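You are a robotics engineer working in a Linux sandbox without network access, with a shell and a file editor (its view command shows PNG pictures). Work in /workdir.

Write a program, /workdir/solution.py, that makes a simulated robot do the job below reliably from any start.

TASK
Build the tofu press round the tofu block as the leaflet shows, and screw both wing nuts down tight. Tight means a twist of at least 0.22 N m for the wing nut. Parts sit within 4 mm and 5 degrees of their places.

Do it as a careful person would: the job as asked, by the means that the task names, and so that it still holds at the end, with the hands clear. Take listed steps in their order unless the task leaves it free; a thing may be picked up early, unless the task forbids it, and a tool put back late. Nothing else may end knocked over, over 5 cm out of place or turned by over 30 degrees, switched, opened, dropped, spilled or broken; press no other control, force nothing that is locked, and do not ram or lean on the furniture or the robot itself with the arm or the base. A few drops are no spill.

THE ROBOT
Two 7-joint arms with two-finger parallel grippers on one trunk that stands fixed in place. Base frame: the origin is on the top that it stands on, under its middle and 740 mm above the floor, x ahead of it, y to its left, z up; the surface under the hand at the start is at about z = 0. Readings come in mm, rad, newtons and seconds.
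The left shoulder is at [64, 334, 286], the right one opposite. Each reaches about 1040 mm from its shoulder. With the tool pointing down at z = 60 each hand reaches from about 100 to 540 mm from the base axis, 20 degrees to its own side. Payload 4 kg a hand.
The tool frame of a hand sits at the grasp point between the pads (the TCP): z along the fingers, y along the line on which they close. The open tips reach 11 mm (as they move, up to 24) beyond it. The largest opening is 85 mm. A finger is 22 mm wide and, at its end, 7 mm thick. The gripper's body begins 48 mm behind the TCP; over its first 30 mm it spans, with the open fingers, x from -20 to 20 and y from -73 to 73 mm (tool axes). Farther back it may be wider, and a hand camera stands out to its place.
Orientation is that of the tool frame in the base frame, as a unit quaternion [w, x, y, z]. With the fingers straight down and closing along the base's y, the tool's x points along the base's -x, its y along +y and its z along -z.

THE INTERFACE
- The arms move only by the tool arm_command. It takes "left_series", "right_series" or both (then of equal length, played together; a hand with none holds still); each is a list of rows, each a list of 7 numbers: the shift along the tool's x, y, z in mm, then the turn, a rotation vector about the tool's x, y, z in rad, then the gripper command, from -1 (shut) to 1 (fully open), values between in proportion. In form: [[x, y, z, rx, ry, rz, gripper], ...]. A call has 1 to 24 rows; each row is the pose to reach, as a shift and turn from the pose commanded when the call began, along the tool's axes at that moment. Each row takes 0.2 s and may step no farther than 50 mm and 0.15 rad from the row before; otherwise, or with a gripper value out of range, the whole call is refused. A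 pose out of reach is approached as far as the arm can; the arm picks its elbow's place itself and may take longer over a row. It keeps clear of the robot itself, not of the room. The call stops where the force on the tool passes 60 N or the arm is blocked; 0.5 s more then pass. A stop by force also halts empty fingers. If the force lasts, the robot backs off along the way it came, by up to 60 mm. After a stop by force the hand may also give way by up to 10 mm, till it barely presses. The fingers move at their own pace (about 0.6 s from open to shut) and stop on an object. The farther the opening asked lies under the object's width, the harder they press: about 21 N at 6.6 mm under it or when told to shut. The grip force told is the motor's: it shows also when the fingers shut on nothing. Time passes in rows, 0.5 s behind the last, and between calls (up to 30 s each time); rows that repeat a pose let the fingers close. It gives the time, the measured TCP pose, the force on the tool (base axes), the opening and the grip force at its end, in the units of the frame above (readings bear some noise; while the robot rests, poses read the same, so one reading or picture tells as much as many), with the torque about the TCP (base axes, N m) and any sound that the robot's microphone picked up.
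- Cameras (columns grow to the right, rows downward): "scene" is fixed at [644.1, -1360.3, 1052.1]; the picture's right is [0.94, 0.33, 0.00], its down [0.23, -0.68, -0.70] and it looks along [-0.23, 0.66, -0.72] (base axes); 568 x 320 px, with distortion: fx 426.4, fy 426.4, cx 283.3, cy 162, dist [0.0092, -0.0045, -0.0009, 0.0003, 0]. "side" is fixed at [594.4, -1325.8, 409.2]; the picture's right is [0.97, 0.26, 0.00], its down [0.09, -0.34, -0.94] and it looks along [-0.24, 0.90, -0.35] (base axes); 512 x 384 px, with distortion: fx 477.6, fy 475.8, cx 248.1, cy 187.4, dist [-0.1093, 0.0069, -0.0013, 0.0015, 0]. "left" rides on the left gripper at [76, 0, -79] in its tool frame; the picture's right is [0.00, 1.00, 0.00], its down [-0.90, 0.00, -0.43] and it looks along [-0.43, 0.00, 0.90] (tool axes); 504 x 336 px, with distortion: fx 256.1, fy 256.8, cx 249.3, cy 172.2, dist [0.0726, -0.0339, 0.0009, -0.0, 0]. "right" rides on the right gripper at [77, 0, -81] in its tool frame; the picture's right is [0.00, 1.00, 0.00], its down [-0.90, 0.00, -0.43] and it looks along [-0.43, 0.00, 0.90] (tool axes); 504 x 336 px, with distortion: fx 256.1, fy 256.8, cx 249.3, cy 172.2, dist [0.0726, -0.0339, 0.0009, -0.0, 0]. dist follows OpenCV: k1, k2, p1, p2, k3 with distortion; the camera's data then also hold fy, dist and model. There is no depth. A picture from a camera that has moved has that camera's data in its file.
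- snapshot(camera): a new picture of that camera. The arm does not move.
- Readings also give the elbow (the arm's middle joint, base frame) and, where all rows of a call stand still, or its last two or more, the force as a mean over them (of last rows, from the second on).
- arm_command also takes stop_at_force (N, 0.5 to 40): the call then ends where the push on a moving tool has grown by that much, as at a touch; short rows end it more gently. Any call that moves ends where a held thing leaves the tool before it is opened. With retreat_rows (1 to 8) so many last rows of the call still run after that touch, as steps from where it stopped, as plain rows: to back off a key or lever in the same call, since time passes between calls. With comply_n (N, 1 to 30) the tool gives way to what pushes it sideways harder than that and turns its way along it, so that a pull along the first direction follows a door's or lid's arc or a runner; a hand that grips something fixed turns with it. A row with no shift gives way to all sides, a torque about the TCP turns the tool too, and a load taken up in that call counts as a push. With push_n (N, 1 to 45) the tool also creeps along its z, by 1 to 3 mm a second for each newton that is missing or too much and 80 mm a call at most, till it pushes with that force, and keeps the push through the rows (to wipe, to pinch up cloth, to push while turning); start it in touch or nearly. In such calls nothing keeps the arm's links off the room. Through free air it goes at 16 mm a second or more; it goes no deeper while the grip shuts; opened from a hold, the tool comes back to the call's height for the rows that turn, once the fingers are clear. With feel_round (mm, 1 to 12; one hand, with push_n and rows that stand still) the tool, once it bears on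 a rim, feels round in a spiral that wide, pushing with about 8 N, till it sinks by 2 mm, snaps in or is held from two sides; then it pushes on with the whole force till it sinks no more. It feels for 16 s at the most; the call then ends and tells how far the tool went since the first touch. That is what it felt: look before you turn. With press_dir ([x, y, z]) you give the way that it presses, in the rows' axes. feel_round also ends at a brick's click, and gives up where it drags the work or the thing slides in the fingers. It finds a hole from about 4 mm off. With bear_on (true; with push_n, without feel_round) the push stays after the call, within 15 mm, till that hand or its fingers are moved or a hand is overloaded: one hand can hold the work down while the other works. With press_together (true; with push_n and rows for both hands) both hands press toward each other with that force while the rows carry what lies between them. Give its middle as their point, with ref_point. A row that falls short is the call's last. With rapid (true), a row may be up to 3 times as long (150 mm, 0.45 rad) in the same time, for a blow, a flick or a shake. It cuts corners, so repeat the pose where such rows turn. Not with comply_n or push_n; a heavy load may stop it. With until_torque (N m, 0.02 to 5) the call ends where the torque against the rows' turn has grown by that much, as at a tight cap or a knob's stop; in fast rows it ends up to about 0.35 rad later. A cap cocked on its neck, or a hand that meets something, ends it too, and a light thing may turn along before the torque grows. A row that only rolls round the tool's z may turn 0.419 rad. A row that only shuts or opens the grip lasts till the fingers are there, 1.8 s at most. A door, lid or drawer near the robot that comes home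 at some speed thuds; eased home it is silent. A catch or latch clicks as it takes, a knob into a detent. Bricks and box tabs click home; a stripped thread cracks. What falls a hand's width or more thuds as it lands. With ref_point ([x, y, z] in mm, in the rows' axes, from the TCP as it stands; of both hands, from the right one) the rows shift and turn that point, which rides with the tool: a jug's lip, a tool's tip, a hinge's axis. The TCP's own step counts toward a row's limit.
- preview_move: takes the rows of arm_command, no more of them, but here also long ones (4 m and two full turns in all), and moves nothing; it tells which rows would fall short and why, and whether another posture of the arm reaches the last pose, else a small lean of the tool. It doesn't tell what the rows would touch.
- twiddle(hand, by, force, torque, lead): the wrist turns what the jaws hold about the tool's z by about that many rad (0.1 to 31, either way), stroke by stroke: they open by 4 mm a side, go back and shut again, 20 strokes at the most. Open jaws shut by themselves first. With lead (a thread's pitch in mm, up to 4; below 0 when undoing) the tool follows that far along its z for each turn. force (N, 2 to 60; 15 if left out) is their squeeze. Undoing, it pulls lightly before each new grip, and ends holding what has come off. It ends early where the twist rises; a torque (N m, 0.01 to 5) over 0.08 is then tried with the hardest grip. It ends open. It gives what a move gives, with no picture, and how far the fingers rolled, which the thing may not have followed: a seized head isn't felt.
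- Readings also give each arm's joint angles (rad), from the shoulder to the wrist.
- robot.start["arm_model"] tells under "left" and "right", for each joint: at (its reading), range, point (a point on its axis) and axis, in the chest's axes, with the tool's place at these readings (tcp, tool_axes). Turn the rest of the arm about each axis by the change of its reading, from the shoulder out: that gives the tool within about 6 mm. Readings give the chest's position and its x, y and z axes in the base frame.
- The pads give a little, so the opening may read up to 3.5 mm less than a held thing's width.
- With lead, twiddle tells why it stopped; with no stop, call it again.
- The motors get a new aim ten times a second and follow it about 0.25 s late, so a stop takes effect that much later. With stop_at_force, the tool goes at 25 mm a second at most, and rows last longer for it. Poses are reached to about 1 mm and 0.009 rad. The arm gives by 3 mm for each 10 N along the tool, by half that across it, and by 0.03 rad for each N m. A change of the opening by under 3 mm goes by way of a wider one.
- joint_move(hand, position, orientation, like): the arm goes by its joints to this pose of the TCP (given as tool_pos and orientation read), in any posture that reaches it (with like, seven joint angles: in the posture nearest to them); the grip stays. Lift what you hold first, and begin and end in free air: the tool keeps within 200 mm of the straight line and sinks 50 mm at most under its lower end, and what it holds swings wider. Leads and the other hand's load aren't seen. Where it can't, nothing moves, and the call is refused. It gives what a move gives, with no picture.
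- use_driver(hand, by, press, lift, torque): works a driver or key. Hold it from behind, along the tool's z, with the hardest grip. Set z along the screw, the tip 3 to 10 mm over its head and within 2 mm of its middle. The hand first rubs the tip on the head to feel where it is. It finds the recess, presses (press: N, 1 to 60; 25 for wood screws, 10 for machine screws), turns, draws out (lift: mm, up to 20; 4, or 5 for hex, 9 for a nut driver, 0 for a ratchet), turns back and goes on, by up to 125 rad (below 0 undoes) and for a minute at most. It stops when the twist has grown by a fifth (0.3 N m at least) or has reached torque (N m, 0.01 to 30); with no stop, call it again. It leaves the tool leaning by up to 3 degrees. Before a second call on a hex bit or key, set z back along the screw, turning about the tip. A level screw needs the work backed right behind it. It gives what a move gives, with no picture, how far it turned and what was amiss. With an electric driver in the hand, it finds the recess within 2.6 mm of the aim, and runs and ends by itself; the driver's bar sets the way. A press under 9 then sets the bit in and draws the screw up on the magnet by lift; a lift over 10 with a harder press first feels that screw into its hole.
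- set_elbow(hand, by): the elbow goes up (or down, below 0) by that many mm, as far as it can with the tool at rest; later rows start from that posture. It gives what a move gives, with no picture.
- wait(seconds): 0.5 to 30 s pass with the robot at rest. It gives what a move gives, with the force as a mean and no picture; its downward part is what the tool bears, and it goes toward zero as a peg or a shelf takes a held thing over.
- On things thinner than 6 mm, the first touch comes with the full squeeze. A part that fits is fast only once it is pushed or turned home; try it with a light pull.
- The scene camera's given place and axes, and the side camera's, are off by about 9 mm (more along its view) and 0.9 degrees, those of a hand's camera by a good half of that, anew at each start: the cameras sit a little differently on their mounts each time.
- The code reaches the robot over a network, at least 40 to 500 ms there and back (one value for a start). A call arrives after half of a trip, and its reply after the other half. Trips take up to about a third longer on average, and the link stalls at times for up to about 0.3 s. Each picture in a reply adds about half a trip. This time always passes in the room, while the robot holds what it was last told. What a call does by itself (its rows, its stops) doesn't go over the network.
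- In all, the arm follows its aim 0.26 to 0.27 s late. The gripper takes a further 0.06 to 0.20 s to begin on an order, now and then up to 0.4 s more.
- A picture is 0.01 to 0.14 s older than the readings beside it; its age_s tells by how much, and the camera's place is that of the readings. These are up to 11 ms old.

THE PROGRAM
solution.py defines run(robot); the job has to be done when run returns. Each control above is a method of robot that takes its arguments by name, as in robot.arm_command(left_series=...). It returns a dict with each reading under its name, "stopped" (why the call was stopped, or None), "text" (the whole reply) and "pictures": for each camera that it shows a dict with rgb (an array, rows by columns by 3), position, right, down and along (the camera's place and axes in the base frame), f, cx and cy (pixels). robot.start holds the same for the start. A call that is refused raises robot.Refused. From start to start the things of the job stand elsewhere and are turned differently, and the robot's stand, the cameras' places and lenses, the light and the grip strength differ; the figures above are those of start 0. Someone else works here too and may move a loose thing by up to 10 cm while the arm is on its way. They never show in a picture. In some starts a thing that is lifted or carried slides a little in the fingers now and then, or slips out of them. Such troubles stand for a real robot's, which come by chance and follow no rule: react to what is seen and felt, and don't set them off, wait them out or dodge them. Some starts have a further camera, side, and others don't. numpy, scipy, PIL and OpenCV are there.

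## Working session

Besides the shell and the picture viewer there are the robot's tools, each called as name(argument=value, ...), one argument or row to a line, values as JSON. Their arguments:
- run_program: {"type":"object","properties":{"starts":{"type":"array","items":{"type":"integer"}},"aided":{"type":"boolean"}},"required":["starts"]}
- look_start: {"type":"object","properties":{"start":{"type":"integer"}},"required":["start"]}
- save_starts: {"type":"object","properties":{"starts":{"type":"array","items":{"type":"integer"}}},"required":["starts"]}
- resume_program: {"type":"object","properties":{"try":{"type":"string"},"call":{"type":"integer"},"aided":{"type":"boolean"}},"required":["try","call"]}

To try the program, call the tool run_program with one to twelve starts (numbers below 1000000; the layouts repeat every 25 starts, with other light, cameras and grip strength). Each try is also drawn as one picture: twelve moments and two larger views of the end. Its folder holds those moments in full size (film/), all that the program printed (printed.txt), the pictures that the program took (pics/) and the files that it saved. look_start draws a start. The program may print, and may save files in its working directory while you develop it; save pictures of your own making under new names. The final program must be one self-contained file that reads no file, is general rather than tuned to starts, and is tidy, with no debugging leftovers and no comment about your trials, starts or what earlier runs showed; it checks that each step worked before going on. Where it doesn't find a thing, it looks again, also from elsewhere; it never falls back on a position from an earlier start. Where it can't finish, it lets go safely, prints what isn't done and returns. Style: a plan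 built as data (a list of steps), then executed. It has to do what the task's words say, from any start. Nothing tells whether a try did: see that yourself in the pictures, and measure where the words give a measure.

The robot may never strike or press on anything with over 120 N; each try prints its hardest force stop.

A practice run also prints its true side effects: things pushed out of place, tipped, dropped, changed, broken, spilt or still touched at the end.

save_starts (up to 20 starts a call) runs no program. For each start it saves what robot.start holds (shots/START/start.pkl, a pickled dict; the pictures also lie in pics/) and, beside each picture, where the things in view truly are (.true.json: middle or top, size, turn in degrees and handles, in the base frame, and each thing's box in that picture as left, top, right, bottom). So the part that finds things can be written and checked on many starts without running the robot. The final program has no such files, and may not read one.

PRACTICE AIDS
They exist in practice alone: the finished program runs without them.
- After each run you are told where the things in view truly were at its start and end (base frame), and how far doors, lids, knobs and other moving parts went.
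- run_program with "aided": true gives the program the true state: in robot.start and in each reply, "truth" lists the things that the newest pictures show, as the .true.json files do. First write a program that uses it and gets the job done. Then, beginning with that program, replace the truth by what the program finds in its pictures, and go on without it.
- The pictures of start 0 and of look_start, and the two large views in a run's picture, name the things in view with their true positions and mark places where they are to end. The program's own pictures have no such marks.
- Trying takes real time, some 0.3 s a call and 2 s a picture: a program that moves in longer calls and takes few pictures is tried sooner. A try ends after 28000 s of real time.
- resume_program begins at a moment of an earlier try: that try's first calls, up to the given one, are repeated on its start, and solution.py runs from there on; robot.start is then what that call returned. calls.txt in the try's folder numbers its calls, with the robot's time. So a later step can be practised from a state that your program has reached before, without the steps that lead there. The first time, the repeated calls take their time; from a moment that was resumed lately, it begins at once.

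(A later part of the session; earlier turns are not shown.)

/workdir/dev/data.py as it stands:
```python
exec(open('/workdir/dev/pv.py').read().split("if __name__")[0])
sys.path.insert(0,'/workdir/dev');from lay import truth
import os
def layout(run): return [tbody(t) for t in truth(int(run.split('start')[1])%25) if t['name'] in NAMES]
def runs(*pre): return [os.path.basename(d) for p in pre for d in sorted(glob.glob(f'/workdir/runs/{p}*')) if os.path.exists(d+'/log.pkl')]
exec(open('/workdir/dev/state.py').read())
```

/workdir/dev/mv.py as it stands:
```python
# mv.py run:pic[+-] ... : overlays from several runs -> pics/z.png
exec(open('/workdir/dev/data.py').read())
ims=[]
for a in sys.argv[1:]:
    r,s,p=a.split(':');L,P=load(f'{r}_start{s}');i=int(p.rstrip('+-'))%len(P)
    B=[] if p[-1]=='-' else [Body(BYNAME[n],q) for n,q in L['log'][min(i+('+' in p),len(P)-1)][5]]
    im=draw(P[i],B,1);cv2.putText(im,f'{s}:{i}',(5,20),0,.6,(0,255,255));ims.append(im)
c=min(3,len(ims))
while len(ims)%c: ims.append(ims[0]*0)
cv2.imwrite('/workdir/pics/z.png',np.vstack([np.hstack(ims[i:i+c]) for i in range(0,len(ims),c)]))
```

run_program(
  starts=[413,421,422,423,424,417,408,410,409,403,412,402],
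)

```text
start 413: the program ran to its end; ended at 1018 s after 476 calls; force stops 0; side effects: none; picture: runs/027_start413/film.png
truly, at the start (base frame, mm): drain board middle [390.0, 306.0, 8.0], turned -19.0 degrees; tofu block middle [394.0, -435.0, 22.0], turned -9.0 degrees; long side board middle [302.0, -254.0, 43.0], turned 0.0 degrees; long side board middle [350.0, -254.0, 43.0], turned 0.0 degrees; short end board middle [206.0, -254.0, 40.0], turned 0.0 degrees; short end board middle [254.0, -254.0, 40.0], turned 0.0 degrees; pressing lid middle [141.0, 50.0, 20.0], turned 159.0 degrees; cross bar middle [340.0, 180.0, 8.0], turned 2.0 degrees; wing nut middle [281.0, 280.0, 11.0], turned 129.0 degrees; wing nut middle [240.0, 83.0, 11.0], turned 113.0 degrees; tofu press leaflet middle [586.0, -67.0, 133.0], turned -94.0 degrees; press base middle [370.0, 0.0, 71.0], turned -90.0 degrees; board stand middle [278.0, -254.0, 8.0], turned -90.0 degrees; oblong saucer middle [394.0, -435.0, 5.0], turned -6.0 degrees
truly, at the end (base frame, mm): drain board middle [370.0, 0.0, 30.0], turned -90.0 degrees; tofu block middle [370.0, 2.0, 56.0], turned 90.0 degrees; long side board middle [333.0, 0.0, 53.0], turned 0.0 degrees; long side board middle [405.0, 0.0, 53.0], turned 0.0 degrees; short end board middle [369.0, 61.0, 56.0], turned 90.0 degrees; short end board middle [369.0, -61.0, 56.0], turned -90.0 degrees; pressing lid middle [369.0, 0.0, 94.0], turned 90.0 degrees; cross bar middle [369.0, 0.0, 122.0], turned -90.0 degrees; wing nut middle [370.0, 99.0, 140.0], turned 64.0 degrees; wing nut middle [369.0, -99.0, 140.0], turned 65.0 degrees
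The press is built and both wing nuts are tight.

start 421: the program ran to its end; ended at 1575 s after 578 calls; force stops 0; side effects: none; picture: runs/027_start421/film.png
truly, at the start (base frame, mm): drain board middle [145.0, 116.0, 8.0], turned -3.0 degrees; tofu block middle [381.0, -432.0, 18.0], turned -32.0 degrees; long side board middle [546.0, -290.0, 43.0], turned 46.0 degrees; long side board middle [579.0, -256.0, 43.0], turned 46.0 degrees; short end board middle [479.0, -359.0, 40.0], turned 46.0 degrees; short end board middle [512.0, -325.0, 40.0], turned 46.0 degrees; pressing lid middle [275.0, -309.0, 20.0], turned 67.0 degrees; cross bar middle [194.0, -51.0, 8.0], turned -140.0 degrees; wing nut middle [208.0, -146.0, 11.0], turned -76.0 degrees; wing nut middle [135.0, -187.0, 11.0], turned -131.0 degrees; tofu press leaflet middle [579.0, -30.0, 133.0], turned -48.0 degrees; press base middle [368.0, -127.0, 71.0], turned -45.0 degrees; board stand middle [529.0, -307.0, 8.0], turned -44.0 degrees; oblong saucer middle [619.0, -463.0, 5.0], turned 45.0 degrees
truly, at the end (base frame, mm): drain board middle [367.0, -127.0, 30.0], turned -45.0 degrees; tofu block middle [367.0, -128.0, 56.0], turned -45.0 degrees; long side board middle [342.0, -153.0, 53.0], turned 45.0 degrees; long side board middle [392.0, -102.0, 53.0], turned 45.0 degrees; short end board middle [324.0, -85.0, 56.0], turned -45.0 degrees; short end board middle [410.0, -170.0, 56.0], turned 135.0 degrees; pressing lid middle [368.0, -127.0, 94.0], turned -45.0 degrees; cross bar middle [368.0, -128.0, 122.0], turned 135.0 degrees; wing nut middle [437.0, -197.0, 140.0], turned -132.0 degrees; wing nut middle [298.0, -57.0, 140.0], turned -134.0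 degrees
stand the near long board in its groove: the long side board slipped out of the fingers
put the second wing nut on its rod: the wing nut slipped out of the fingers
The press is built and both wing nuts are tight.

start 422: the program ran to its end; ended at 1232 s after 515 calls; force stops 0; side effects: none; picture: runs/027_start422/film.png
truly, at the start (base frame, mm): drain board middle [248.0, 68.0, 8.0], turned 31.0 degrees; tofu block middle [709.0, -486.0, 22.0], turned 70.0 degrees; long side board middle [545.0, -359.0, 43.0], turned 42.0 degrees; long side board middle [581.0, -327.0, 43.0], turned 42.0 degrees; short end board middle [474.0, -424.0, 40.0], turned 42.0 degrees; short end board middle [510.0, -391.0, 40.0], turned 42.0 degrees; pressing lid middle [168.0, -194.0, 20.0], turned 154.0 degrees; cross bar middle [210.0, -116.0, 8.0], turned -47.0 degrees; wing nut middle [377.0, -301.0, 11.0], turned 92.0 degrees; wing nut middle [346.0, -410.0, 11.0], turned -153.0 degrees; press base middle [403.0, -163.0, 71.0], turned -45.0 degrees; tofu press leaflet middle [621.0, 22.0, 133.0], turned -45.0 degrees; board stand middle [528.0, -375.0, 8.0], turned -48.0 degrees
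truly, at the end (base frame, mm): drain board middle [402.0, -163.0, 30.0], turned -45.0 degrees; tofu block middle [403.0, -162.0, 56.0], turned 135.0 degrees; long side board middle [376.0, -188.0, 53.0], turned 45.0 degrees; long side board middle [427.0, -137.0, 53.0], turned 45.0 degrees; short end board middle [359.0, -120.0, 56.0], turned -45.0 degrees; short end board middle [444.0, -206.0, 56.0], turned 135.0 degrees; pressing lid middle [402.0, -162.0, 94.0], turned 134.0 degrees; cross bar middle [402.0, -162.0, 122.0], turned -45.0 degrees; wing nut middle [472.0, -233.0, 140.0], turned 18.0 degrees; wing nut middle [333.0, -92.0, 140.0], turned -132.0 degrees
The press is built and both wing nuts are tight.

start 423: the program ran to its end; ended at 1205 s after 518 calls; force stops 0; side effects: none; picture: runs/027_start423/film.png
truly, at the start (base frame, mm): drain board middle [202.0, 271.0, 8.0], turned -16.0 degrees; tofu block middle [296.0, -545.0, 18.0], turned -157.0 degrees; long side board middle [391.0, -245.0, 43.0], turned 0.0 degrees; long side board middle [439.0, -244.0, 43.0], turned 0.0 degrees; short end board middle [295.0, -245.0, 40.0], turned 0.0 degrees; short end board middle [343.0, -245.0, 40.0], turned 0.0 degrees; pressing lid middle [109.0, -86.0, 20.0], turned 62.0 degrees; cross bar middle [416.0, 244.0, 8.0], turned -173.0 degrees; wing nut middle [126.0, 25.0, 11.0], turned 0.0 degrees; wing nut middle [510.0, 48.0, 11.0], turned 103.0 degrees; press base middle [370.0, 0.0, 71.0], turned -90.0 degrees; tofu press leaflet middle [658.0, 8.0, 133.0], turned -91.0 degrees; board stand middle [367.0, -245.0, 8.0], turned -90.0 degrees; oblong saucer middle [310.0, -415.0, 5.0], turned 0.0 degrees
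truly, at the end (base frame, mm): drain board middle [370.0, 1.0, 30.0], turned -90.0 degrees; tofu block middle [369.0, 1.0, 56.0], turned -90.0 degrees; long side board middle [406.0, 0.0, 53.0], turned 0.0 degrees; long side board middle [334.0, 0.0, 53.0], turned 0.0 degrees; short end board middle [370.0, 61.0, 56.0], turned -90.0 degrees; short end board middle [370.0, -61.0, 56.0], turned 90.0 degrees; pressing lid middle [370.0, 0.0, 94.0], turned 90.0 degrees; cross bar middle [370.0, 0.0, 122.0], turned 90.0 degrees; wing nut middle [370.0, 99.0, 140.0], turned -57.0 degrees; wing nut middle [370.0, -99.0, 140.0], turned -30.0 degrees
lay the lid on the tofu: the pressing lid has been moved
The press is built and both wing nuts are tight.

start 424: the program ran to its end; ended at 1165 s after 518 calls; force stops 0; side effects: none; picture: runs/027_start424/film.png
truly, at the start (base frame, mm): drain board middle [162.0, 20.0, 8.0], turned -130.0 degrees; tofu block middle [585.0, -535.0, 22.0], turned 67.0 degrees; long side board middle [505.0, -320.0, 43.0], turned 44.0 degrees; long side board middle [540.0, -287.0, 43.0], turned 44.0 degrees; short end board middle [436.0, -387.0, 40.0], turned 44.0 degrees; short end board middle [471.0, -354.0, 40.0], turned 44.0 degrees; pressing lid middle [256.0, -231.0, 20.0], turned -90.0 degrees; cross bar middle [233.0, -26.0, 8.0], turned -137.0 degrees; wing nut middle [88.0, -95.0, 11.0], turned 74.0 degrees; wing nut middle [114.0, -202.0, 11.0], turned 144.0 degrees; tofu press leaflet middle [506.0, 89.0, 133.0], turned -42.0 degrees; press base middle [368.0, -127.0, 71.0], turned -45.0 degrees; oblong saucer middle [585.0, -535.0, 5.0], turned 70.0 degrees; board stand middle [488.0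, -337.0, 8.0], turned -46.0 degrees
truly, at the end (base frame, mm): drain board middle [367.0, -127.0, 30.0], turned 135.0 degrees; tofu block middle [368.0, -127.0, 56.0], turned 135.0 degrees; long side board middle [342.0, -153.0, 53.0], turned 45.0 degrees; long side board middle [393.0, -102.0, 53.0], turned 45.0 degrees; short end board middle [325.0, -83.0, 56.0], turned 135.0 degrees; short end board middle [410.0, -171.0, 56.0], turned -45.0 degrees; pressing lid middle [367.0, -127.0, 94.0], turned -45.0 degrees; cross bar middle [367.0, -127.0, 122.0], turned 135.0 degrees; wing nut middle [298.0, -57.0, 140.0], turned 46.0 degrees; wing nut middle [437.0, -197.0, 140.0], turned 167.0 degrees
lay the tofu on the drain board: the tofu block slipped out of the fingers
The press is built and both wing nuts are tight.

start 417: the program ran to its end; ended at 1286 s after 525 calls; force stops 0; side effects: none; picture: runs/027_start417/film.png
truly, at the start (base frame, mm): drain board middle [205.0, -40.0, 8.0], turned 63.0 degrees; tofu block middle [649.0, -619.0, 22.0], turned 70.0 degrees; long side board middle [628.0, -337.0, 43.0], turned 44.0 degrees; long side board middle [662.0, -303.0, 43.0], turned 44.0 degrees; short end board middle [559.0, -403.0, 40.0], turned 44.0 degrees; short end board middle [593.0, -370.0, 40.0], turned 44.0 degrees; pressing lid middle [283.0, -376.0, 20.0], turned -111.0 degrees; cross bar middle [284.0, -117.0, 8.0], turned -129.0 degrees; wing nut middle [271.0, -254.0, 11.0], turned -37.0 degrees; wing nut middle [164.0, -310.0, 11.0], turned -156.0 degrees; tofu press leaflet middle [568.0, -11.0, 133.0], turned -46.0 degrees; press base middle [403.0, -233.0, 71.0], turned -45.0 degrees; board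 stand middle [610.0, -353.0, 8.0], turned -46.0 degrees; oblong saucer middle [649.0, -619.0, 5.0], turned 73.0 degrees
truly, at the end (base frame, mm): drain board middle [403.0, -233.0, 30.0], turned 135.0 degrees; tofu block middle [404.0, -231.0, 56.0], turned 135.0 degrees; long side board middle [428.0, -207.0, 53.0], turned 45.0 degrees; long side board middle [378.0, -258.0, 53.0], turned 45.0 degrees; short end board middle [446.0, -276.0, 56.0], turned -45.0 degrees; short end board middle [359.0, -189.0, 56.0], turned 135.0 degrees; pressing lid middle [402.0, -233.0, 94.0], turned -45.0 degrees; cross bar middle [403.0, -233.0, 122.0], turned -45.0 degrees; wing nut middle [473.0, -303.0, 140.0], turned -165.0 degrees; wing nut middle [333.0, -163.0, 140.0], turned 163.0 degrees
The press is built and both wing nuts are tight.

start 408: the program ran to its end; ended at 1089 s after 475 calls; force stops 0; side effects: none; picture: runs/027_start408/film.png
truly, at the start (base frame, mm): drain board middle [112.0, 78.0, 8.0], turned -74.0 degrees; tofu block middle [394.0, -510.0, 18.0], turned -50.0 degrees; long side board middle [560.0, -271.0, 43.0], turned 55.0 degrees; long side board middle [588.0, -231.0, 43.0], turned 55.0 degrees; short end board middle [505.0, -349.0, 40.0], turned 55.0 degrees; short end board middle [533.0, -310.0, 40.0], turned 55.0 degrees; pressing lid middle [268.0, -361.0, 20.0], turned -59.0 degrees; cross bar middle [200.0, -25.0, 8.0], turned 44.0 degrees; wing nut middle [176.0, -143.0, 11.0], turned 9.0 degrees; wing nut middle [288.0, -243.0, 11.0], turned -89.0 degrees; tofu press leaflet middle [527.0, 92.0, 133.0], turned -37.0 degrees; press base middle [368.0, -127.0, 71.0], turned -45.0 degrees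; oblong saucer middle [619.0, -463.0, 5.0], turned 45.0 degrees; board stand middle [547.0, -290.0, 8.0], turned -35.0 degrees
truly, at the end (base frame, mm): drain board middle [367.0, -127.0, 30.0], turned -45.0 degrees; tofu block middle [367.0, -128.0, 56.0], turned -46.0 degrees; long side board middle [341.0, -153.0, 53.0], turned 45.0 degrees; long side board middle [392.0, -103.0, 53.0], turned 45.0 degrees; short end board middle [324.0, -84.0, 56.0], turned 134.0 degrees; short end board middle [409.0, -171.0, 56.0], turned 134.0 degrees; pressing lid middle [366.0, -128.0, 94.0], turned -45.0 degrees; cross bar middle [367.0, -128.0, 122.0], turned -45.0 degrees; wing nut middle [298.0, -57.0, 140.0], turned -73.0 degrees; wing nut middle [437.0, -198.0, 140.0], turned -163.0 degrees
The press is built and both wing nuts are tight.

start 410: the program ran to its end; ended at 1190 s after 521 calls; force stops 0; side effects: none; picture: runs/027_start410/film.png
truly, at the start (base frame, mm): drain board middle [239.0, 39.0, 8.0], turned 50.0 degrees; tofu block middle [734.0, -558.0, 22.0], turned 59.0 degrees; long side board middle [585.0, -410.0, 43.0], turned 46.0 degrees; long side board middle [618.0, -375.0, 43.0], turned 46.0 degrees; short end board middle [518.0, -479.0, 40.0], turned 46.0 degrees; short end board middle [551.0, -444.0, 40.0], turned 46.0 degrees; pressing lid middle [341.0, -489.0, 20.0], turned 121.0 degrees; cross bar middle [281.0, -111.0, 8.0], turned 48.0 degrees; wing nut middle [165.0, -224.0, 11.0], turned 81.0 degrees; wing nut middle [242.0, -347.0, 11.0], turned 63.0 degrees; tofu press leaflet middle [640.0, -110.0, 133.0], turned -44.0 degrees; press base middle [403.0, -233.0, 71.0], turned -45.0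 degrees; board stand middle [568.0, -427.0, 8.0], turned -44.0 degrees
truly, at the end (base frame, mm): drain board middle [402.0, -234.0, 30.0], turned -45.0 degrees; tofu block middle [403.0, -234.0, 56.0], turned 135.0 degrees; long side board middle [378.0, -259.0, 53.0], turned 45.0 degrees; long side board middle [429.0, -208.0, 53.0], turned 45.0 degrees; short end board middle [360.0, -190.0, 56.0], turned 135.0 degrees; short end board middle [446.0, -276.0, 56.0], turned -45.0 degrees; pressing lid middle [403.0, -233.0, 94.0], turned 135.0 degrees; cross bar middle [402.0, -233.0, 122.0], turned 135.0 degrees; wing nut middle [333.0, -163.0, 140.0], turned 49.0 degrees; wing nut middle [473.0, -304.0, 140.0], turned -73.0 degrees
lay the lid on the tofu: the pressing lid slipped out of the fingers
The press is built and both wing nuts are tight.

start 409: the program ran to its end; ended at 1294 s after 553 calls; force stops 0; side effects: none; picture: runs/027_start409/film.png
truly, at the start (base frame, mm): drain board middle [107.0, -94.0, 8.0], turned -120.0 degrees; tofu block middle [763.0, -616.0, 18.0], turned 67.0 degrees; long side board middle [553.0, -412.0, 43.0], turned 47.0 degrees; long side board middle [586.0, -377.0, 43.0], turned 47.0 degrees; short end board middle [487.0, -481.0, 40.0], turned 47.0 degrees; short end board middle [520.0, -446.0, 40.0], turned 47.0 degrees; pressing lid middle [325.0, -410.0, 20.0], turned 48.0 degrees; cross bar middle [248.0, -129.0, 8.0], turned 47.0 degrees; wing nut middle [295.0, -289.0, 11.0], turned 129.0 degrees; wing nut middle [203.0, -296.0, 11.0], turned 77.0 degrees; tofu press leaflet middle [587.0, -113.0, 133.0], turned -45.0 degrees; board stand middle [537.0, -429.0, 8.0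], turned -43.0 degrees; press base middle [403.0, -233.0, 71.0], turned -45.0 degrees; oblong saucer middle [654.0, -569.0, 5.0], turned 45.0 degrees
truly, at the end (base frame, mm): drain board middle [403.0, -233.0, 30.0], turned 135.0 degrees; tofu block middle [402.0, -233.0, 56.0], turned 135.0 degrees; long side board middle [376.0, -259.0, 53.0], turned 45.0 degrees; long side board middle [428.0, -208.0, 53.0], turned 45.0 degrees; short end board middle [358.0, -190.0, 56.0], turned 135.0 degrees; short end board middle [445.0, -277.0, 56.0], turned -45.0 degrees; pressing lid middle [402.0, -233.0, 94.0], turned -45.0 degrees; cross bar middle [401.0, -233.0, 122.0], turned 135.0 degrees; wing nut middle [472.0, -303.0, 140.0], turned 109.0 degrees; wing nut middle [333.0, -163.0, 140.0], turned 20.0 degrees
The press is built and both wing nuts are tight.

start 403: the program ran to its end; ended at 1576 s after 605 calls; force stops 0; side effects: none; picture: runs/027_start403/film.png
truly, at the start (base frame, mm): drain board middle [180.0, 66.0, 8.0], turned -83.0 degrees; tofu block middle [549.0, -578.0, 22.0], turned 64.0 degrees; long side board middle [487.0, -340.0, 43.0], turned 48.0 degrees; long side board middle [519.0, -305.0, 43.0], turned 48.0 degrees; short end board middle [422.0, -411.0, 40.0], turned 48.0 degrees; short end board middle [455.0, -376.0, 40.0], turned 48.0 degrees; pressing lid middle [225.0, -473.0, 20.0], turned 113.0 degrees; cross bar middle [31.0, -179.0, 8.0], turned -162.0 degrees; wing nut middle [153.0, -300.0, 11.0], turned -137.0 degrees; wing nut middle [528.0, -194.0, 11.0], turned 18.0 degrees; tofu press leaflet middle [579.0, 2.0, 133.0], turned -47.0 degrees; oblong saucer middle [549.0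, -578.0, 5.0], turned 67.0 degrees; press base middle [332.0, -163.0, 71.0], turned -45.0 degrees; board stand middle [471.0, -358.0, 8.0], turned -42.0 degrees
truly, at the end (base frame, mm): drain board middle [331.0, -163.0, 30.0], turned -46.0 degrees; tofu block middle [331.0, -162.0, 56.0], turned 134.0 degrees; long side board middle [305.0, -188.0, 53.0], turned 44.0 degrees; long side board middle [357.0, -137.0, 53.0], turned 44.0 degrees; short end board middle [288.0, -118.0, 56.0], turned 134.0 degrees; short end board middle [373.0, -207.0, 56.0], turned -46.0 degrees; pressing lid middle [330.0, -162.0, 94.0], turned 134.0 degrees; cross bar middle [330.0, -163.0, 122.0], turned 134.0 degrees; wing nut middle [262.0, -92.0, 140.0], turned -167.0 degrees; wing nut middle [400.0, -234.0, 140.0], turned -104.0 degrees
stand the near long board in its groove: the long side board slipped out of the fingers
slot the second short board over them: the short end board slipped out of the fingers
The press is built and both wing nuts are tight.

start 412: the program ran to its end; ended at 1374 s after 547 calls; force stops 0; side effects: none; picture: runs/027_start412/film.png
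truly, at the start (base frame, mm): drain board middle [164.0, -47.0, 8.0], turned 25.0 degrees; tofu block middle [273.0, -583.0, 18.0], turned -111.0 degrees; long side board middle [559.0, -425.0, 43.0], turned 45.0 degrees; long side board middle [593.0, -391.0, 43.0], turned 45.0 degrees; short end board middle [491.0, -493.0, 40.0], turned 45.0 degrees; short end board middle [525.0, -459.0, 40.0], turned 45.0 degrees; pressing lid middle [225.0, -454.0, 20.0], turned 57.0 degrees; cross bar middle [195.0, -184.0, 8.0], turned 50.0 degrees; wing nut middle [443.0, -259.0, 11.0], turned 147.0 degrees; wing nut middle [155.0, -341.0, 11.0], turned -5.0 degrees; tofu press leaflet middle [534.0, -117.0, 133.0], turned -40.0 degrees; oblong saucer middle [583.0, -640.0, 5.0], turned 45.0 degrees; board stand middle [542.0, -442.0, 8.0], turned -45.0 degrees; press base middle [332.0, -304.0, 71.0], turned -45.0 degrees
truly, at the end (base frame, mm): drain board middle [331.0, -304.0, 30.0], turned -45.0 degrees; tofu block middle [332.0, -305.0, 56.0], turned -45.0 degrees; long side board middle [357.0, -278.0, 53.0], turned 45.0 degrees; long side board middle [306.0, -329.0, 53.0], turned 45.0 degrees; short end board middle [375.0, -347.0, 56.0], turned -46.0 degrees; short end board middle [288.0, -260.0, 56.0], turned 135.0 degrees; pressing lid middle [332.0, -304.0, 94.0], turned 134.0 degrees; cross bar middle [333.0, -304.0, 122.0], turned 134.0 degrees; wing nut middle [401.0, -374.0, 140.0], turned 18.0 degrees; wing nut middle [262.0, -234.0, 140.0], turned -77.0 degrees
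put the second wing nut on its rod: the left arm refused a move: it found no way there; nothing moved
The press is built and both wing nuts are tight.

start 402: the program ran to its end; ended at 1242 s after 556 calls; force stops 0; side effects: none; picture: runs/027_start402/film.png
truly, at the start (base frame, mm): drain board middle [280.0, 259.0, 8.0], turned -161.0 degrees; tofu block middle [350.0, -562.0, 22.0], turned -19.0 degrees; long side board middle [366.0, -351.0, 43.0], turned -4.0 degrees; long side board middle [414.0, -355.0, 43.0], turned -4.0 degrees; short end board middle [270.0, -344.0, 40.0], turned -4.0 degrees; short end board middle [318.0, -348.0, 40.0], turned -4.0 degrees; pressing lid middle [186.0, -337.0, 20.0], turned -94.0 degrees; cross bar middle [339.0, 115.0, 8.0], turned 10.0 degrees; wing nut middle [197.0, -151.0, 11.0], turned -128.0 degrees; wing nut middle [217.0, 4.0, 11.0], turned -166.0 degrees; tofu press leaflet middle [580.0, -64.0, 133.0], turned -92.0 degrees; press base middle [370.0, -100.0, 71.0], turned -90.0 degrees; oblong saucer middle [350.0, -562.0, 5.0], turned -16.0 degrees; board stand middle [342.0, -349.0, 8.0], turned -94.0 degrees
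truly, at the end (base frame, mm): drain board middle [371.0, -100.0, 30.0], turned 90.0 degrees; tofu block middle [370.0, -100.0, 56.0], turned 89.0 degrees; long side board middle [406.0, -100.0, 53.0], turned 0.0 degrees; long side board middle [334.0, -99.0, 53.0], turned 0.0 degrees; short end board middle [371.0, -39.0, 56.0], turned 90.0 degrees; short end board middle [370.0, -160.0, 56.0], turned -90.0 degrees; pressing lid middle [370.0, -100.0, 94.0], turned -91.0 degrees; cross bar middle [370.0, -100.0, 122.0], turned -90.0 degrees; wing nut middle [370.0, -199.0, 140.0], turned -145.0 degrees; wing nut middle [370.0, -1.0, 140.0], turned 124.0 degrees
stand the near long board in its groove: the long side board does not sit in its place
slot the second short board over them: the short end board has been moved
The press is built and both wing nuts are tight.
```

```bash
cd /workdir && cp -r src dev/src_v5 && OMP_NUM_THREADS=1 python3 dev/sum.py 027 | cut -c1-170; grep -h twists runs/027*/notes.txt | sed 's/np.float64//g; s/[()]//g' | cut -c1-200 | head -24
```

```text
027_start402 pecks 1 1 1 1 1 2 0 1 1 1 1 1 | none 0 | near 0.33@p53 slip 0.82@p44 follow 0.71@p36 set 0.78@p33 556 p91 cpu 85
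     148 p33 TROUBLE the long side board does not sit in its place
     156 p36 NOTE fallen long side board [ 334.27 -103.33   17.81] 2 1.67 0.87
     162 p39 NOTE fallen long side board [ 334.9  -103.21   17.85] 2 1.75 0.94
     232 p53 TROUBLE the short end board has been moved
027_start403 pecks 1 1 1 0 1 1 0 1 8 1 1 5 | none 0 | near 0.86@p75 slip 0.79@p92 follow 0.72@p92 set 0.8@p69 605 p95 cpu 109
     124 p28   !! stopped in row 6 (right hand): the held thing left the tool; the commanded pose is now the measured one [] [ 0.4  0.  -0.2]
     124 p28 TROUBLE the long side board slipped out of the fingers
     132 p31 NOTE fallen long side board [ 487.12 -339.48    5.72] 1 1.89 0.9
     138 p34 NOTE fallen long side board [ 486.86 -339.82    5.58] 1 1.75 0.92
     157 p39  slip [ 1.64 -0.1  -3.47 -0.01 -1.75 -0.01] 0.71 0.91 11.8
     210 p49   !! stopped in row 6 (right hand): the held thing left the tool; the commanded pose is now the measured one [] [-0.5 -0.2  0. ]
     210 p49 TROUBLE the short end board slipped out of the fingers
     219 p52 NOTE fallen short end board [ 421.13 -410.08    5.64] 0 1.63 0.88
     225 p55 NOTE fallen short end board [ 421.07 -410.31    5.63] 0 1.79 0.94
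     310 p68  slip [ 0.16 -0.77 -7.09 -0.01 -0.93 -0.01] 0.32 0.84 21.9
     462 p86   false stop [np.float64(0.1), np.float64(0.0), np.float64(-0.04), np.float64(0.0), np.float64(0.03)]
     590 p94   false stop [np.float64(0.27), np.float64(0.01), np.float64(0.02), np.float64(0.0), np.float64(0.1)]
027_start408 pecks 1 1 1 1 1 1 1 1 1 1 | none 0 | near 0.89@p39 slip 0.81@p48 follow 0.72@p68 set 0.83@p69 475 p71 cpu 46
027_start409 pecks 1 2 1 1 1 1 1 1 1 1 | none 6 | near 0.76@p60 slip 0.67@p28 follow 0.8@p52 set 0.84@p70 553 p86 cpu 56
027_start410 pecks 1 1 1 1 1 1 0 1 1 1 1 | none 0 | near 0.79@p45 slip 0.76@p42 follow 0.83@p69 set 0.91@p25 521 p84 cpu 74
     70 p18  slip [-0.26  0.3  -5.13 -0.01  0.35  0.02] 0.59 0.9 52.2
     213 p46 TROUBLE the pressing lid slipped out of the fingers
     214 p46   !! stopped in row 2 (right hand): the held thing left the tool; the commanded pose is now the measured one [] [-0.2 -0.2  0.8]
     222 p49 NOTE fallen pressing lid [ 342.56 -491.93    0.04] 0 2.19 0.89
     228 p52 NOTE fallen pressing lid [ 342.54 -491.9    -0.3 ] 0 2.1 0.9
027_start412 pecks 1 1 1 1 1 1 1 1 1 1 3 | none 2 | near 0.87@p47 slip 0.58@p85 follow 0.66@p56 set 0.91@p33 547 p88 cpu 64
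     417 p78 TROUBLE the left arm refused a move: it found no way there; nothing moved
027_start413 pecks 1 1 1 1 1 1 1 1 1 1 | none 0 | near 0.76@p21 slip 0.85@p18 follow 0.83@p30 set 0.91@p55 476 p71 cpu 45
027_start417 pecks 1 1 1 1 1 1 1 1 1 1 | none 0 | near 0.89@p43 slip 0.8@p52 follow 0.75@p64 set 0.89@p53 525 p75 cpu 50
     87 p22  slip [-1.21  0.17 -1.64  0.01  3.92  0.01] 0.6 0.89 52.0
     504 p74   !! stopped in row 3 (right hand): the held thing left the tool; the commanded pose is now the measured one [] [ 0.2  0.  -0.3]
     507 p74   false stop [np.float64(0.09), np.float64(0.01), np.float64(-0.02), np.float64(-0.01), np.float64(-0.02)]
027_start421 pecks 1 1 1 0 1 2 2 1 1 3 0 1 | none 0 | near 0.92@p48 slip 0.79@p39 follow 0.79@p57 set 0.83@p70 578 p93 cpu 98
     40 p12  slip [ 0.02 -0.05 -3.63 -0.01  1.1   0.  ] 0.64 1.0 56.8
     123 p28   !! stopped in row 6 (right hand): the held thing left the tool; the commanded pose is now the measured one [] [0.7 0.3 0.1]
     123 p28 TROUBLE the long side board slipped out of the fingers
     131 p31 NOTE fallen long side board [ 545.89 -289.5     5.6 ] 1 1.75 0.91
     137 p34 NOTE fallen long side board [ 545.77 -289.48    5.62] 1 1.74 0.9
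     432 p79   !! stopped (left hand): the held thing left the tool; the commanded pose is now the measured one [] [ 2.8 -0.4 -0.6]
     432 p79 TROUBLE the wing nut slipped out of the fingers
     445 p82 NOTE fallen wing nut [ 133.77 -187.02   -0.6 ] 2 2.04 0.86
     457 p85 NOTE fallen wing nut [ 133.51 -186.76   -0.55] 1 2.1 0.9
027_start422 pecks 1 1 1 1 1 1 1 1 1 1 | none 2 | near 0.81@p57 slip 0.83@p60 follow 0.73@p75 set 0.9@p81 515 p83 cpu 71
027_start423 pecks 1 1 1 1 3 1 0 1 1 1 1 | none 1 | near 0.04@p50 slip 0.87@p19 follow 0.67@p31 set 0.85@p57 518 p79 cpu 53
     233 p50 TROUBLE the pressing lid has been moved
     288 p62  slip [ 0.1   0.04 -2.69  0.   -0.47 -0.04] 0.57 0.89 30.1
027_start424 pecks 1 0 1 1 1 4 1 1 1 3 1 | none 0 | near 0.84@p74 slip 0.82@p69 follow 0.81@p63 set 0.9@p64 518 p80 cpu 70
     64 p16   !! stopped in row 6 (right hand): the held thing left the tool; the commanded pose is now the measured one [] [-1.   0.1  0.2]
     64 p16 TROUBLE the tofu block slipped out of the fingers
     73 p19 NOTE fallen tofu block [ 584.07 -535.3     3.13] 0 2.4 0.87
     79 p22 NOTE fallen tofu block [ 584.05 -535.31    3.53] 0 2.4 0.89
     98 p27  slip [ 0.65  0.3  -1.39  0.   -3.99  0.07] 0.6 0.86 52.0
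     186 p45  slip [-0.99 -0.34 -6.19 -0.01  0.87  0.08] 0.43 0.94 12.2
     226 p51  slip [ 2.81  0.46 -2.34  0.04 -2.04  0.01] 0.56 0.85 12.2
     501 p79   !! stopped in row 2 (right hand): the held thing left the tool; the commanded pose is now the measured one [] [ 0.2 -0.1 -0.3]
     504 p79   false stop [np.float64(0.06), np.float64(0.01), np.float64(0.02), np.float64(0.01), np.float64(-0.01)]
443 p82   twists [0.01, 0.07, 0.2, 0.2, 0.26, 0.3, 0.38, 0.39, 0.43] [ 0.4 -0.5 -0.1] 24.2
549 p90   twists [0.06, 0.13, 0.16, 0.18, 0.23, 0.34, 0.3, 0.34, 0.41, 0.46] [-0.2 -0.2 -0.5] 24.2
468 p86   twists [0.0, 0.04, 0.24, 0.27, 0.44, 0.46] [-2.2 -2.  -0.7] 24.8
596 p94   twists [0.05, 0.18, 0.32, 0.37, 0.48, 0.49] [ 1.  -0.4 -0.3] 24.4
362 p62   twists [0.02, 0.1, 0.18, 0.2, 0.22, 0.16, 0.25, 0.32, 0.36, 0.43, 0.44] [-2.  -1.3 -1.5] 26.2
468 p70   twists [0.01, 0.1, 0.22, 0.28, 0.22, 0.23, 0.38, 0.33, 0.41, 0.52] [ 2.9  1.9 -0.1] 26.0
431 p77   twists [0.03, 0.13, 0.16, 0.2, 0.19, 0.27, 0.3, 0.34, 0.42, 0.44] [ 0.3 -0.4 -0.1] 25.2
546 p85   twists [0.03, 0.06, 0.19, 0.18, 0.24, 0.3, 0.35, 0.36, 0.42, 0.46] [ 0.4 -0.9 -0.9] 24.9
389 p71   twists [-0.01, 0.08, 0.17, 0.22, 0.23, 0.26, 0.34, 0.36, 0.38, 0.43, 0.54] [-0.6  0.5  0.3] 25.0
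514 p83   twists [0.01, 0.09, 0.17, 0.18, 0.26, 0.29, 0.32, 0.37, 0.43, 0.47] [-0.1  2.7 -0.5] 25.2
385 p70   twists [-0.02, 0.07, 0.11, 0.25, 0.23, 0.27, 0.3, 0.35, 0.39, 0.45] [ 0.  -3.6  0.4] 24.9
540 p87   twists [0.02, 0.02, 0.19, 0.19, 0.21, 0.32, 0.34, 0.33, 0.43, 0.47] [-0.7 -0.6  1. ] 24.5
363 p62   twists [0.01, 0.16, 0.21, 0.21, 0.21, 0.26, 0.3, 0.39, 0.4] [ 0.8  0.1 -0.1] 25.4
469 p70   twists [-0.03, 0.08, 0.15, 0.21, 0.24, 0.3, 0.29, 0.29, 0.41, 0.39] [1.6 2.7 1.3] 25.6
397 p66   twists [-0.02, 0.07, 0.18, 0.2, 0.25, 0.26, 0.27, 0.36, 0.38, 0.37, 0.48, 0.52] [ 0.  -0.4  0.2] 24.6
518 p74   twists [0.01, 0.05, 0.2, 0.35, 0.47, 0.45] [ 1.8 -0.8 -0.3] 24.9
401 p71   twists [0.01, 0.1, 0.18, 0.19, 0.25, 0.29, 0.29, 0.26, 0.4, 0.45] [ 0.3 -0.3 -0.7] 25.2
571 p92   twists [0.03, 0.09, 0.17, 0.24, 0.22, 0.26, 0.32, 0.34, 0.38, 0.46, 0.48] [ 0.1 -0.1  1. ] 25.6
402 p74   twists [-0.03, 0.03, 0.16, 0.22, 0.31, 0.32, 0.33, 0.4, 0.45] [-0.1 -0.5 -0.6] 24.4
508 p82   twists [0.0, 0.04, 0.2, 0.21, 0.23, 0.28, 0.37, 0.35, 0.41, 0.47] [ 1.6  1.  -0.1] 24.5
405 p70   twists [-0.03, 0.04, 0.11, 0.25, 0.24, 0.28, 0.34, 0.4, 0.38, 0.43, 0.53] [-0.1 -0.6 -0.2] 24.6
511 p78   twists [0.0, 0.05, 0.22, 0.23, 0.18, 0.28, 0.32, 0.35, 0.41, 0.44] [ 0.  -1.2  0.2] 24.5
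403 p71   twists [-0.07, 0.0, 0.09, 0.21, 0.25, 0.33, 0.31, 0.38, 0.45, 0.5] [ 0.  -0.4 -0.5] 24.6
509 p79   twists [-0.01, 0.12, 0.31, 0.47, 0.52] [-0.4  0.2  0.4] 24.5
```

View /workdir/runs/027_start403/film.png

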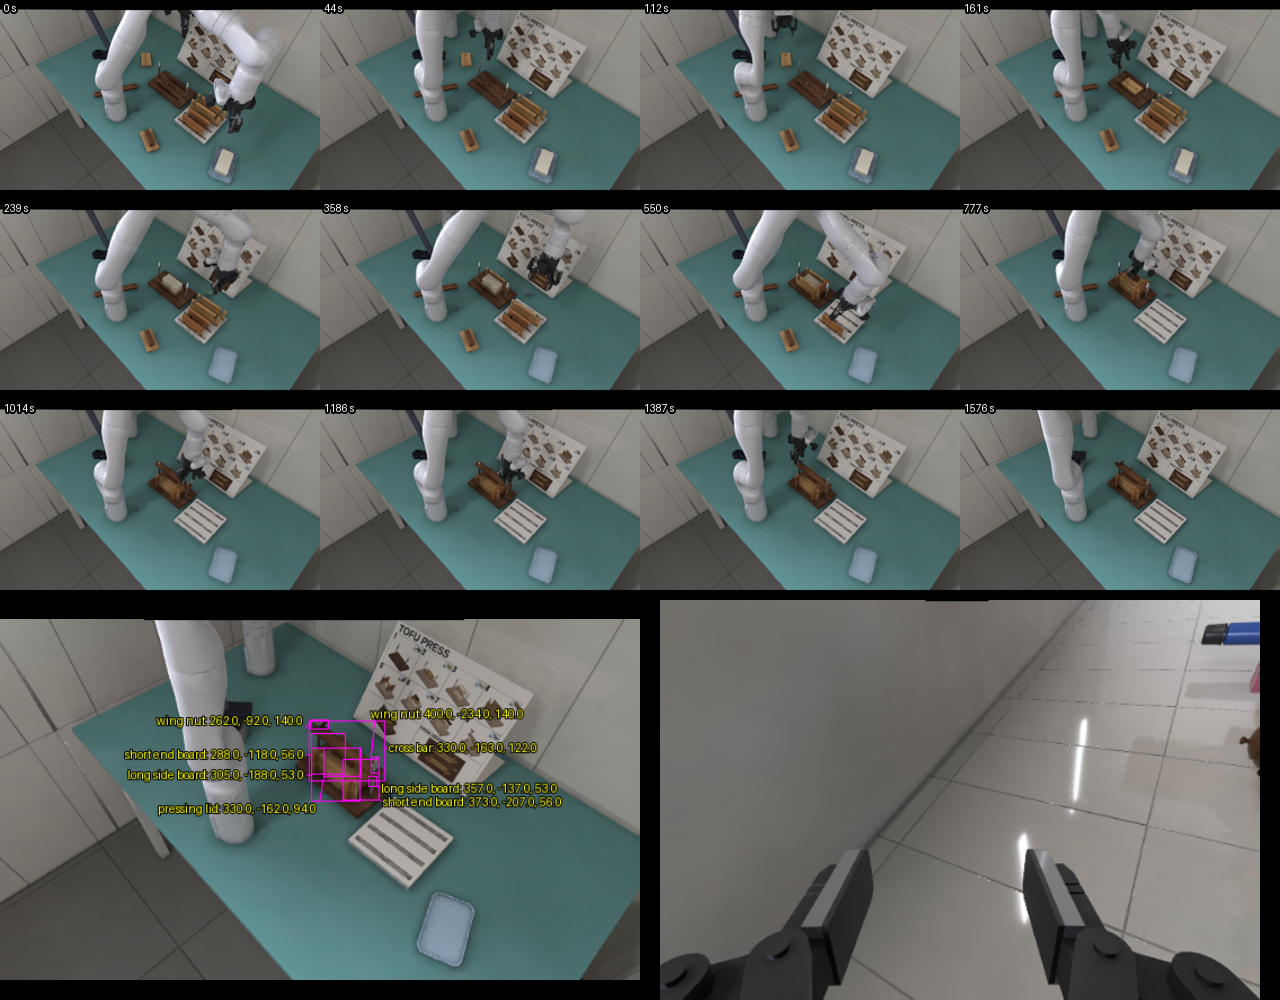

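```bash
cd /workdir && sed -n 408,424p runs/027_start412/calls.txt | cut -c1-260; grep -n -B6 -A12 "refused" runs/027_start412/notes.txt | cut -c1-170; grep -B9 -A3 "does not sit" runs/027_start402/notes.txt | cut -c1-170; grep -A12 "p68  slip" runs/027_start403/notes.txt | cut -c1-150 | head -3; grep -A14 "p7[5-7]  slip" runs/027_start403/notes.txt | cut -c1-150
```

```text
408 997.7 s arm_command
409 1006.8 s joint_move
410 1011.7 s arm_command
411 1012.1 s snapshot
412 1015.4 s arm_command
413 1016.9 s arm_command
414 1017.3 s snapshot
415 1019.6 s arm_command
416 1021.7 s arm_command
417 1023.3 s joint_move
418 1028.4 s arm_command
419 1029.5 s arm_command
420 1029.9 s snapshot
421 1031.2 s arm_command
422 1031.5 s snapshot
423 1034.9 s arm_command
424 1036.0 s arm_command
136-389 p71 put the second wing nut on its rod
137-402 p75  mount left [-2.13 -0.59  5.09 -0.81 -0.27  0.34] [ 331.36 -303.26    0.      0.      0.    -45.43] 0.7891014630361118
138-406 p76   recognise wing nut [ 0.17  0.4   0.    0.    0.   -0.17] [(0.93, 0.96)]
139-406 p76  grasp left 7.1 15 18
140-411 p77  near [-0.1  -0.06  0.36] 0.96
141-413 p77  shut 17.8 [-0.8  0.   1. ]
142:417 p78 TROUBLE the left arm refused a move: it found no way there; nothing moved
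143-423 p80  slip [ 0.1  -0.05 -0.07  0.02  0.    0.02] 0.95 0.95 17.8
144-426 p80   peck [-0.85  0.52 -0.17  0.01  0.2  -0.07] [ 0.  -0.1  0. ] the force 
145-429 p80 put the second wing nut on its rod
146-436 p81   recognise wing nut [-0.44  0.32  0.    0.    0.    0.25] [(0.91, 0.96)]
147-436 p81  grasp right 9.0 37 18
148-440 p82  near [ 0.05 -0.43  0.65] 0.89
149-442 p82  shut 15.7 [0.1 0.1 0.4]
150-450 p85  slip [0. 0. 0. 0. 0. 0.] 0.42 0.58 15.7
151-450 p85   follow press base [ 0.77 -0.04  0.04] 0.89
152-454 p85   peck [-0.24  0.61  4.11  0.07  0.07 -0.06] [-0.6  0.   0.6]  the force
153-457 p85   peck [ 0.9   0.19  4.61  0.07  0.07 -0.06] [0.2 0.7 0.6]  the force
154-460 p85   peck [-0.66 -0.52 -0.19  0.07  0.07 -0.06] [ 0.4 -0.2 -0.6] : the forc
131 p30   follow press base [ 0.89 -0.75  0.05] 0.85
133 p30   in [ 1.93  0.18  1.75 -0.03 -0.56  0.04] [-0.1 -1.4  2.5] 
134 p30   pushed [ 1.65  0.46  1.56 -0.11 -0.64  0.04] [-1.8 -1.9  4.3] 
140 p31   follow press base [-0.29  0.49  0.  ] 0.89
140 p31  set [ 3.07 -0.33  0.08] 0.79
144 p32   follow press base [-0.79 -0.06  0.02] 0.93
144 p32  set [ 3.13 -0.5   0.03] 0.81
148 p33   follow press base [-0.3   0.41 -0.06] 0.91
148 p33  set [ 3.07 -0.43  0.09] 0.78
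148 p33 TROUBLE the long side board does not sit in its place
149 p33 stand the near long board in its groove
156 p36   follow press base [ 0.27 -0.03  0.02] 0.71
156 p36 NOTE fallen long side board [ 334.27 -103.33   17.81] 2 1.67 0.87
310 p68  slip [ 0.16 -0.77 -7.09 -0.01 -0.93 -0.01] 0.32 0.84 21.9
310 p68   follow press base [ 0.07  0.36 -0.03] 0.88
315 p68   peck [ 0.1  -0.47 -0.24 -0.14 -0.27  0.03] [-0.6  0.   0.8]  the force
```

```bash
cd /workdir && cat > dev/t11.py <<'E'
# stats of last peck/pushed and set per part kind
import sys,glob,re,numpy as np
from collections import defaultdict
np.set_printoptions(suppress=True,linewidth=200,precision=2)
S=defaultdict(list);V=lambda l,k=0:[float(x) for x in re.findall(r'\[(.*?)\]',l)[k].split()]
for d in [d for p in sys.argv[1:] for d in sorted(glob.glob(f'/workdir/runs/{p}*/notes.txt'))]:
    last=None
    for l in open(d):
        w=l.split()
        if re.match(r'\d+ p-?\d+ [a-z]',l): kind=next((k for k in('screw','tofu on','drain','long','short','lid','bar','nut') if k in l),None);last=None
        if len(w)>2 and w[2] in('peck','pushed'): last=V(l)[:3]
        if len(w)>3 and w[2]=='set' and '[' in l and (last or kind=='screw'): S[kind].append((last or [0,0,0])+V(l)+[float(w[-1])]);last=None
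for k,v in S.items():
    v=np.array(v);print(k,len(v),'(hand x y z | seen x y yaw support)')
    for n,q in(('min',0),('5',5),('50',50),('95',95),('max',100)): print('  ',n,np.percentile(v,q,0))
E
python3 dev/t11.py 022 023 027
```

```text
drain 30 (hand x y z | seen x y yaw support)
   min [-0.82 -0.88 -0.01 -0.61 -0.67 -0.26  0.98]
   5 [-0.68 -0.48  0.01 -0.53 -0.63 -0.2   0.99]
   50 [ 0.03 -0.05  0.49 -0.01 -0.05  0.01  1.  ]
   95 [0.59 0.62 1.18 0.61 0.69 0.25 1.  ]
   max [1.11 0.83 1.45 0.71 0.72 0.47 1.  ]
tofu on 29 (hand x y z | seen x y yaw support)
   min [-1.12 -0.95 -1.42 -2.26 -1.55 -0.35  0.86]
   5 [-0.73 -0.85 -0.6  -1.27 -1.31 -0.27  0.89]
   50 [-0.08  0.05  0.65 -0.12  0.02 -0.03  0.95]
   95 [0.81 0.62 1.98 0.9  0.71 0.17 1.  ]
   max [1.01 0.66 2.76 0.92 0.88 0.66 1.  ]
long 59 (hand x y z | seen x y yaw support)
   min [-0.78 -0.71 -1.   -0.56 -0.54 -0.22  0.79]
   5 [-0.42 -0.46 -0.34  0.08 -0.4  -0.16  0.88]
   50 [0.64 0.31 0.31 0.62 0.06 0.   0.95]
   95 [1.26 0.7  1.51 0.84 0.48 0.14 0.99]
   max [1.65 0.98 1.65 3.07 0.55 0.26 1.  ]
short 55 (hand x y z | seen x y yaw support)
   min [-1.27 -1.44 -0.33 -1.1  -1.08 -0.53  0.91]
   5 [-0.73 -0.58 -0.14 -0.84 -0.64 -0.45  0.94]
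   50 [ 0.01  0.07  0.51 -0.08  0.07 -0.09  0.98]
   95 [0.65 0.86 2.16 0.52 0.83 0.26 1.  ]
   max [1.   0.98 4.84 0.68 0.97 0.35 1.  ]
lid 54 (hand x y z | seen x y yaw support)
   min [-1.04 -1.45 -0.38 -1.53 -1.2  -0.47  0.78]
   5 [-0.82 -0.6  -0.2  -0.57 -0.72 -0.31  0.84]
   50 [-0.16 -0.04  0.12  0.13 -0.02 -0.02  0.93]
   95 [0.89 0.78 1.76 0.9  0.77 0.35 0.99]
   max [1.62 1.03 3.91 1.06 0.94 0.62 0.99]
nut 54 (hand x y z | seen x y yaw support)
   min [-1.36 -1.74 -0.9  -1.15 -1.47 -5.78  0.8 ]
   5 [-0.96 -0.93 -0.44 -0.93 -0.86 -1.72  0.85]
   50 [-0.1  -0.14  0.11 -0.07 -0.15 -0.08  0.95]
   95 [0.58 0.69 1.17 0.83 0.58 1.09 1.  ]
   max [1.26 1.06 1.9  1.05 0.71 1.87 1.  ]
screw 52 (hand x y z | seen x y yaw support)
   min [ 0.    0.    0.   -1.22 -1.06 -0.07  0.86]
   5 [ 0.    0.    0.   -0.99 -0.89  0.89  0.9 ]
   50 [ 0.    0.    0.   -0.21 -0.08  2.17  0.96]
   95 [0.   0.   0.   0.25 0.48 3.98 1.  ]
   max [0.   0.   0.   0.46 1.02 4.76 1.  ]
```

```bash
cd /workdir && grep -B5 -A8 "has been moved" runs/027_start402/notes.txt | cut -c1-150; grep -h "found.*None" runs/027*/notes.txt | cut -c1-130; grep -B2 -A3 "p28  slip" runs/027_start409/notes.txt | cut -c1-130;  OMP_NUM_THREADS=1 python3 dev/mv.py 027:402:52 027:402:53 027:402:54+ 027:417:22+ 027:424:27+ 027:412:85+
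```

```text
223 p51 slot the second short board over them
227 p52   follow board stand [ 0.69 -0.51 -0.01] 0.97
227 p52   recognise short end board False []
227 p52  grasp right 4.4 37 12
232 p53  near [-0.08  0.11 -0.26] 0.33
232 p53 TROUBLE the short end board has been moved
233 p53 slot the second short board over them
237 p54   follow board stand [-0.69  0.33  0.06] 0.99
237 p54   recognise short end board False []
237 p54  grasp right 4.4 37 12
242 p55  near [ 0.18 -0.03  0.02] 0.97
244 p55  shut 12.0 [-0.4 -0.4 -0.4]
254 p58  slip [ 0.28 -0.22  0.11  0.   -0.08 -0.02] 0.86 0.86 12.0
254 p58   follow press base [ 0.18 -0.1   0.  ] 0.81
21 p7  found tofu block None [(0.62, 0.33), (0.48, 0.42)]
23 p8  found tofu block None [(0.41, 0.49), (0.33, 0.17), (0.32, 0.49)]
25 p9  found tofu block None [(0.46, 0.59), (0.34, 0.32), (0.32, 0.0)]
28 p10  found tofu block None [(0.37, 0.31), (0.3, 0.35), (0.3, 0.2)]
33 p11  found tofu block None [(0.3, 0.36)]
37 p12  found tofu block None [(0.42, 0.0), (0.42, 0.0), (0.42, 0.0)]
13 p3  found leaflet None [(0.88, 0.49), (0.69, 0.29), (0.68, 0.16)]
25 p7  found board stand None [(0.31, 0.37), (0.31, 0.38), (0.31, 0.36), (0.31, 0.35), (0.3, 0.64), (0.3, 0.51), (0.3, 0.83), (0.3
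13 p3  found leaflet None [(0.9, 0.5), (0.71, 0.44)]
25 p7  found board stand None [(0.4, 0.4), (0.4, 0.49), (0.4, 0.32), (0.4, 0.44), (0.35, 0.66), (0.35, 0.36), (0.35, 0.94), (0.35,
21 p7  found drain board None [(0.48, 0.62), (0.4, 0.66), (0.39, 0.13)]
97 p25  near [ 0.02 -0.09 -0.04] 0.85
99 p25  shut 53.7 [-0.2 -0.8  0.6]
108 p28  slip [ 0.36 -0.5  -0.09  0.02  0.05 -0.08] 0.6 0.67 53.7
111 p28   peck [-0.27  0.15  2.7   0.02 -0.24  0.26] [ 0.2 -0.5 -2.9]  the force
117 p29   recognise tofu block [   0.21    1.11    0.      0.      0.   -179.88] [(0.97, 1.0)]
117 p29  grasp right 0.8 7 52
```

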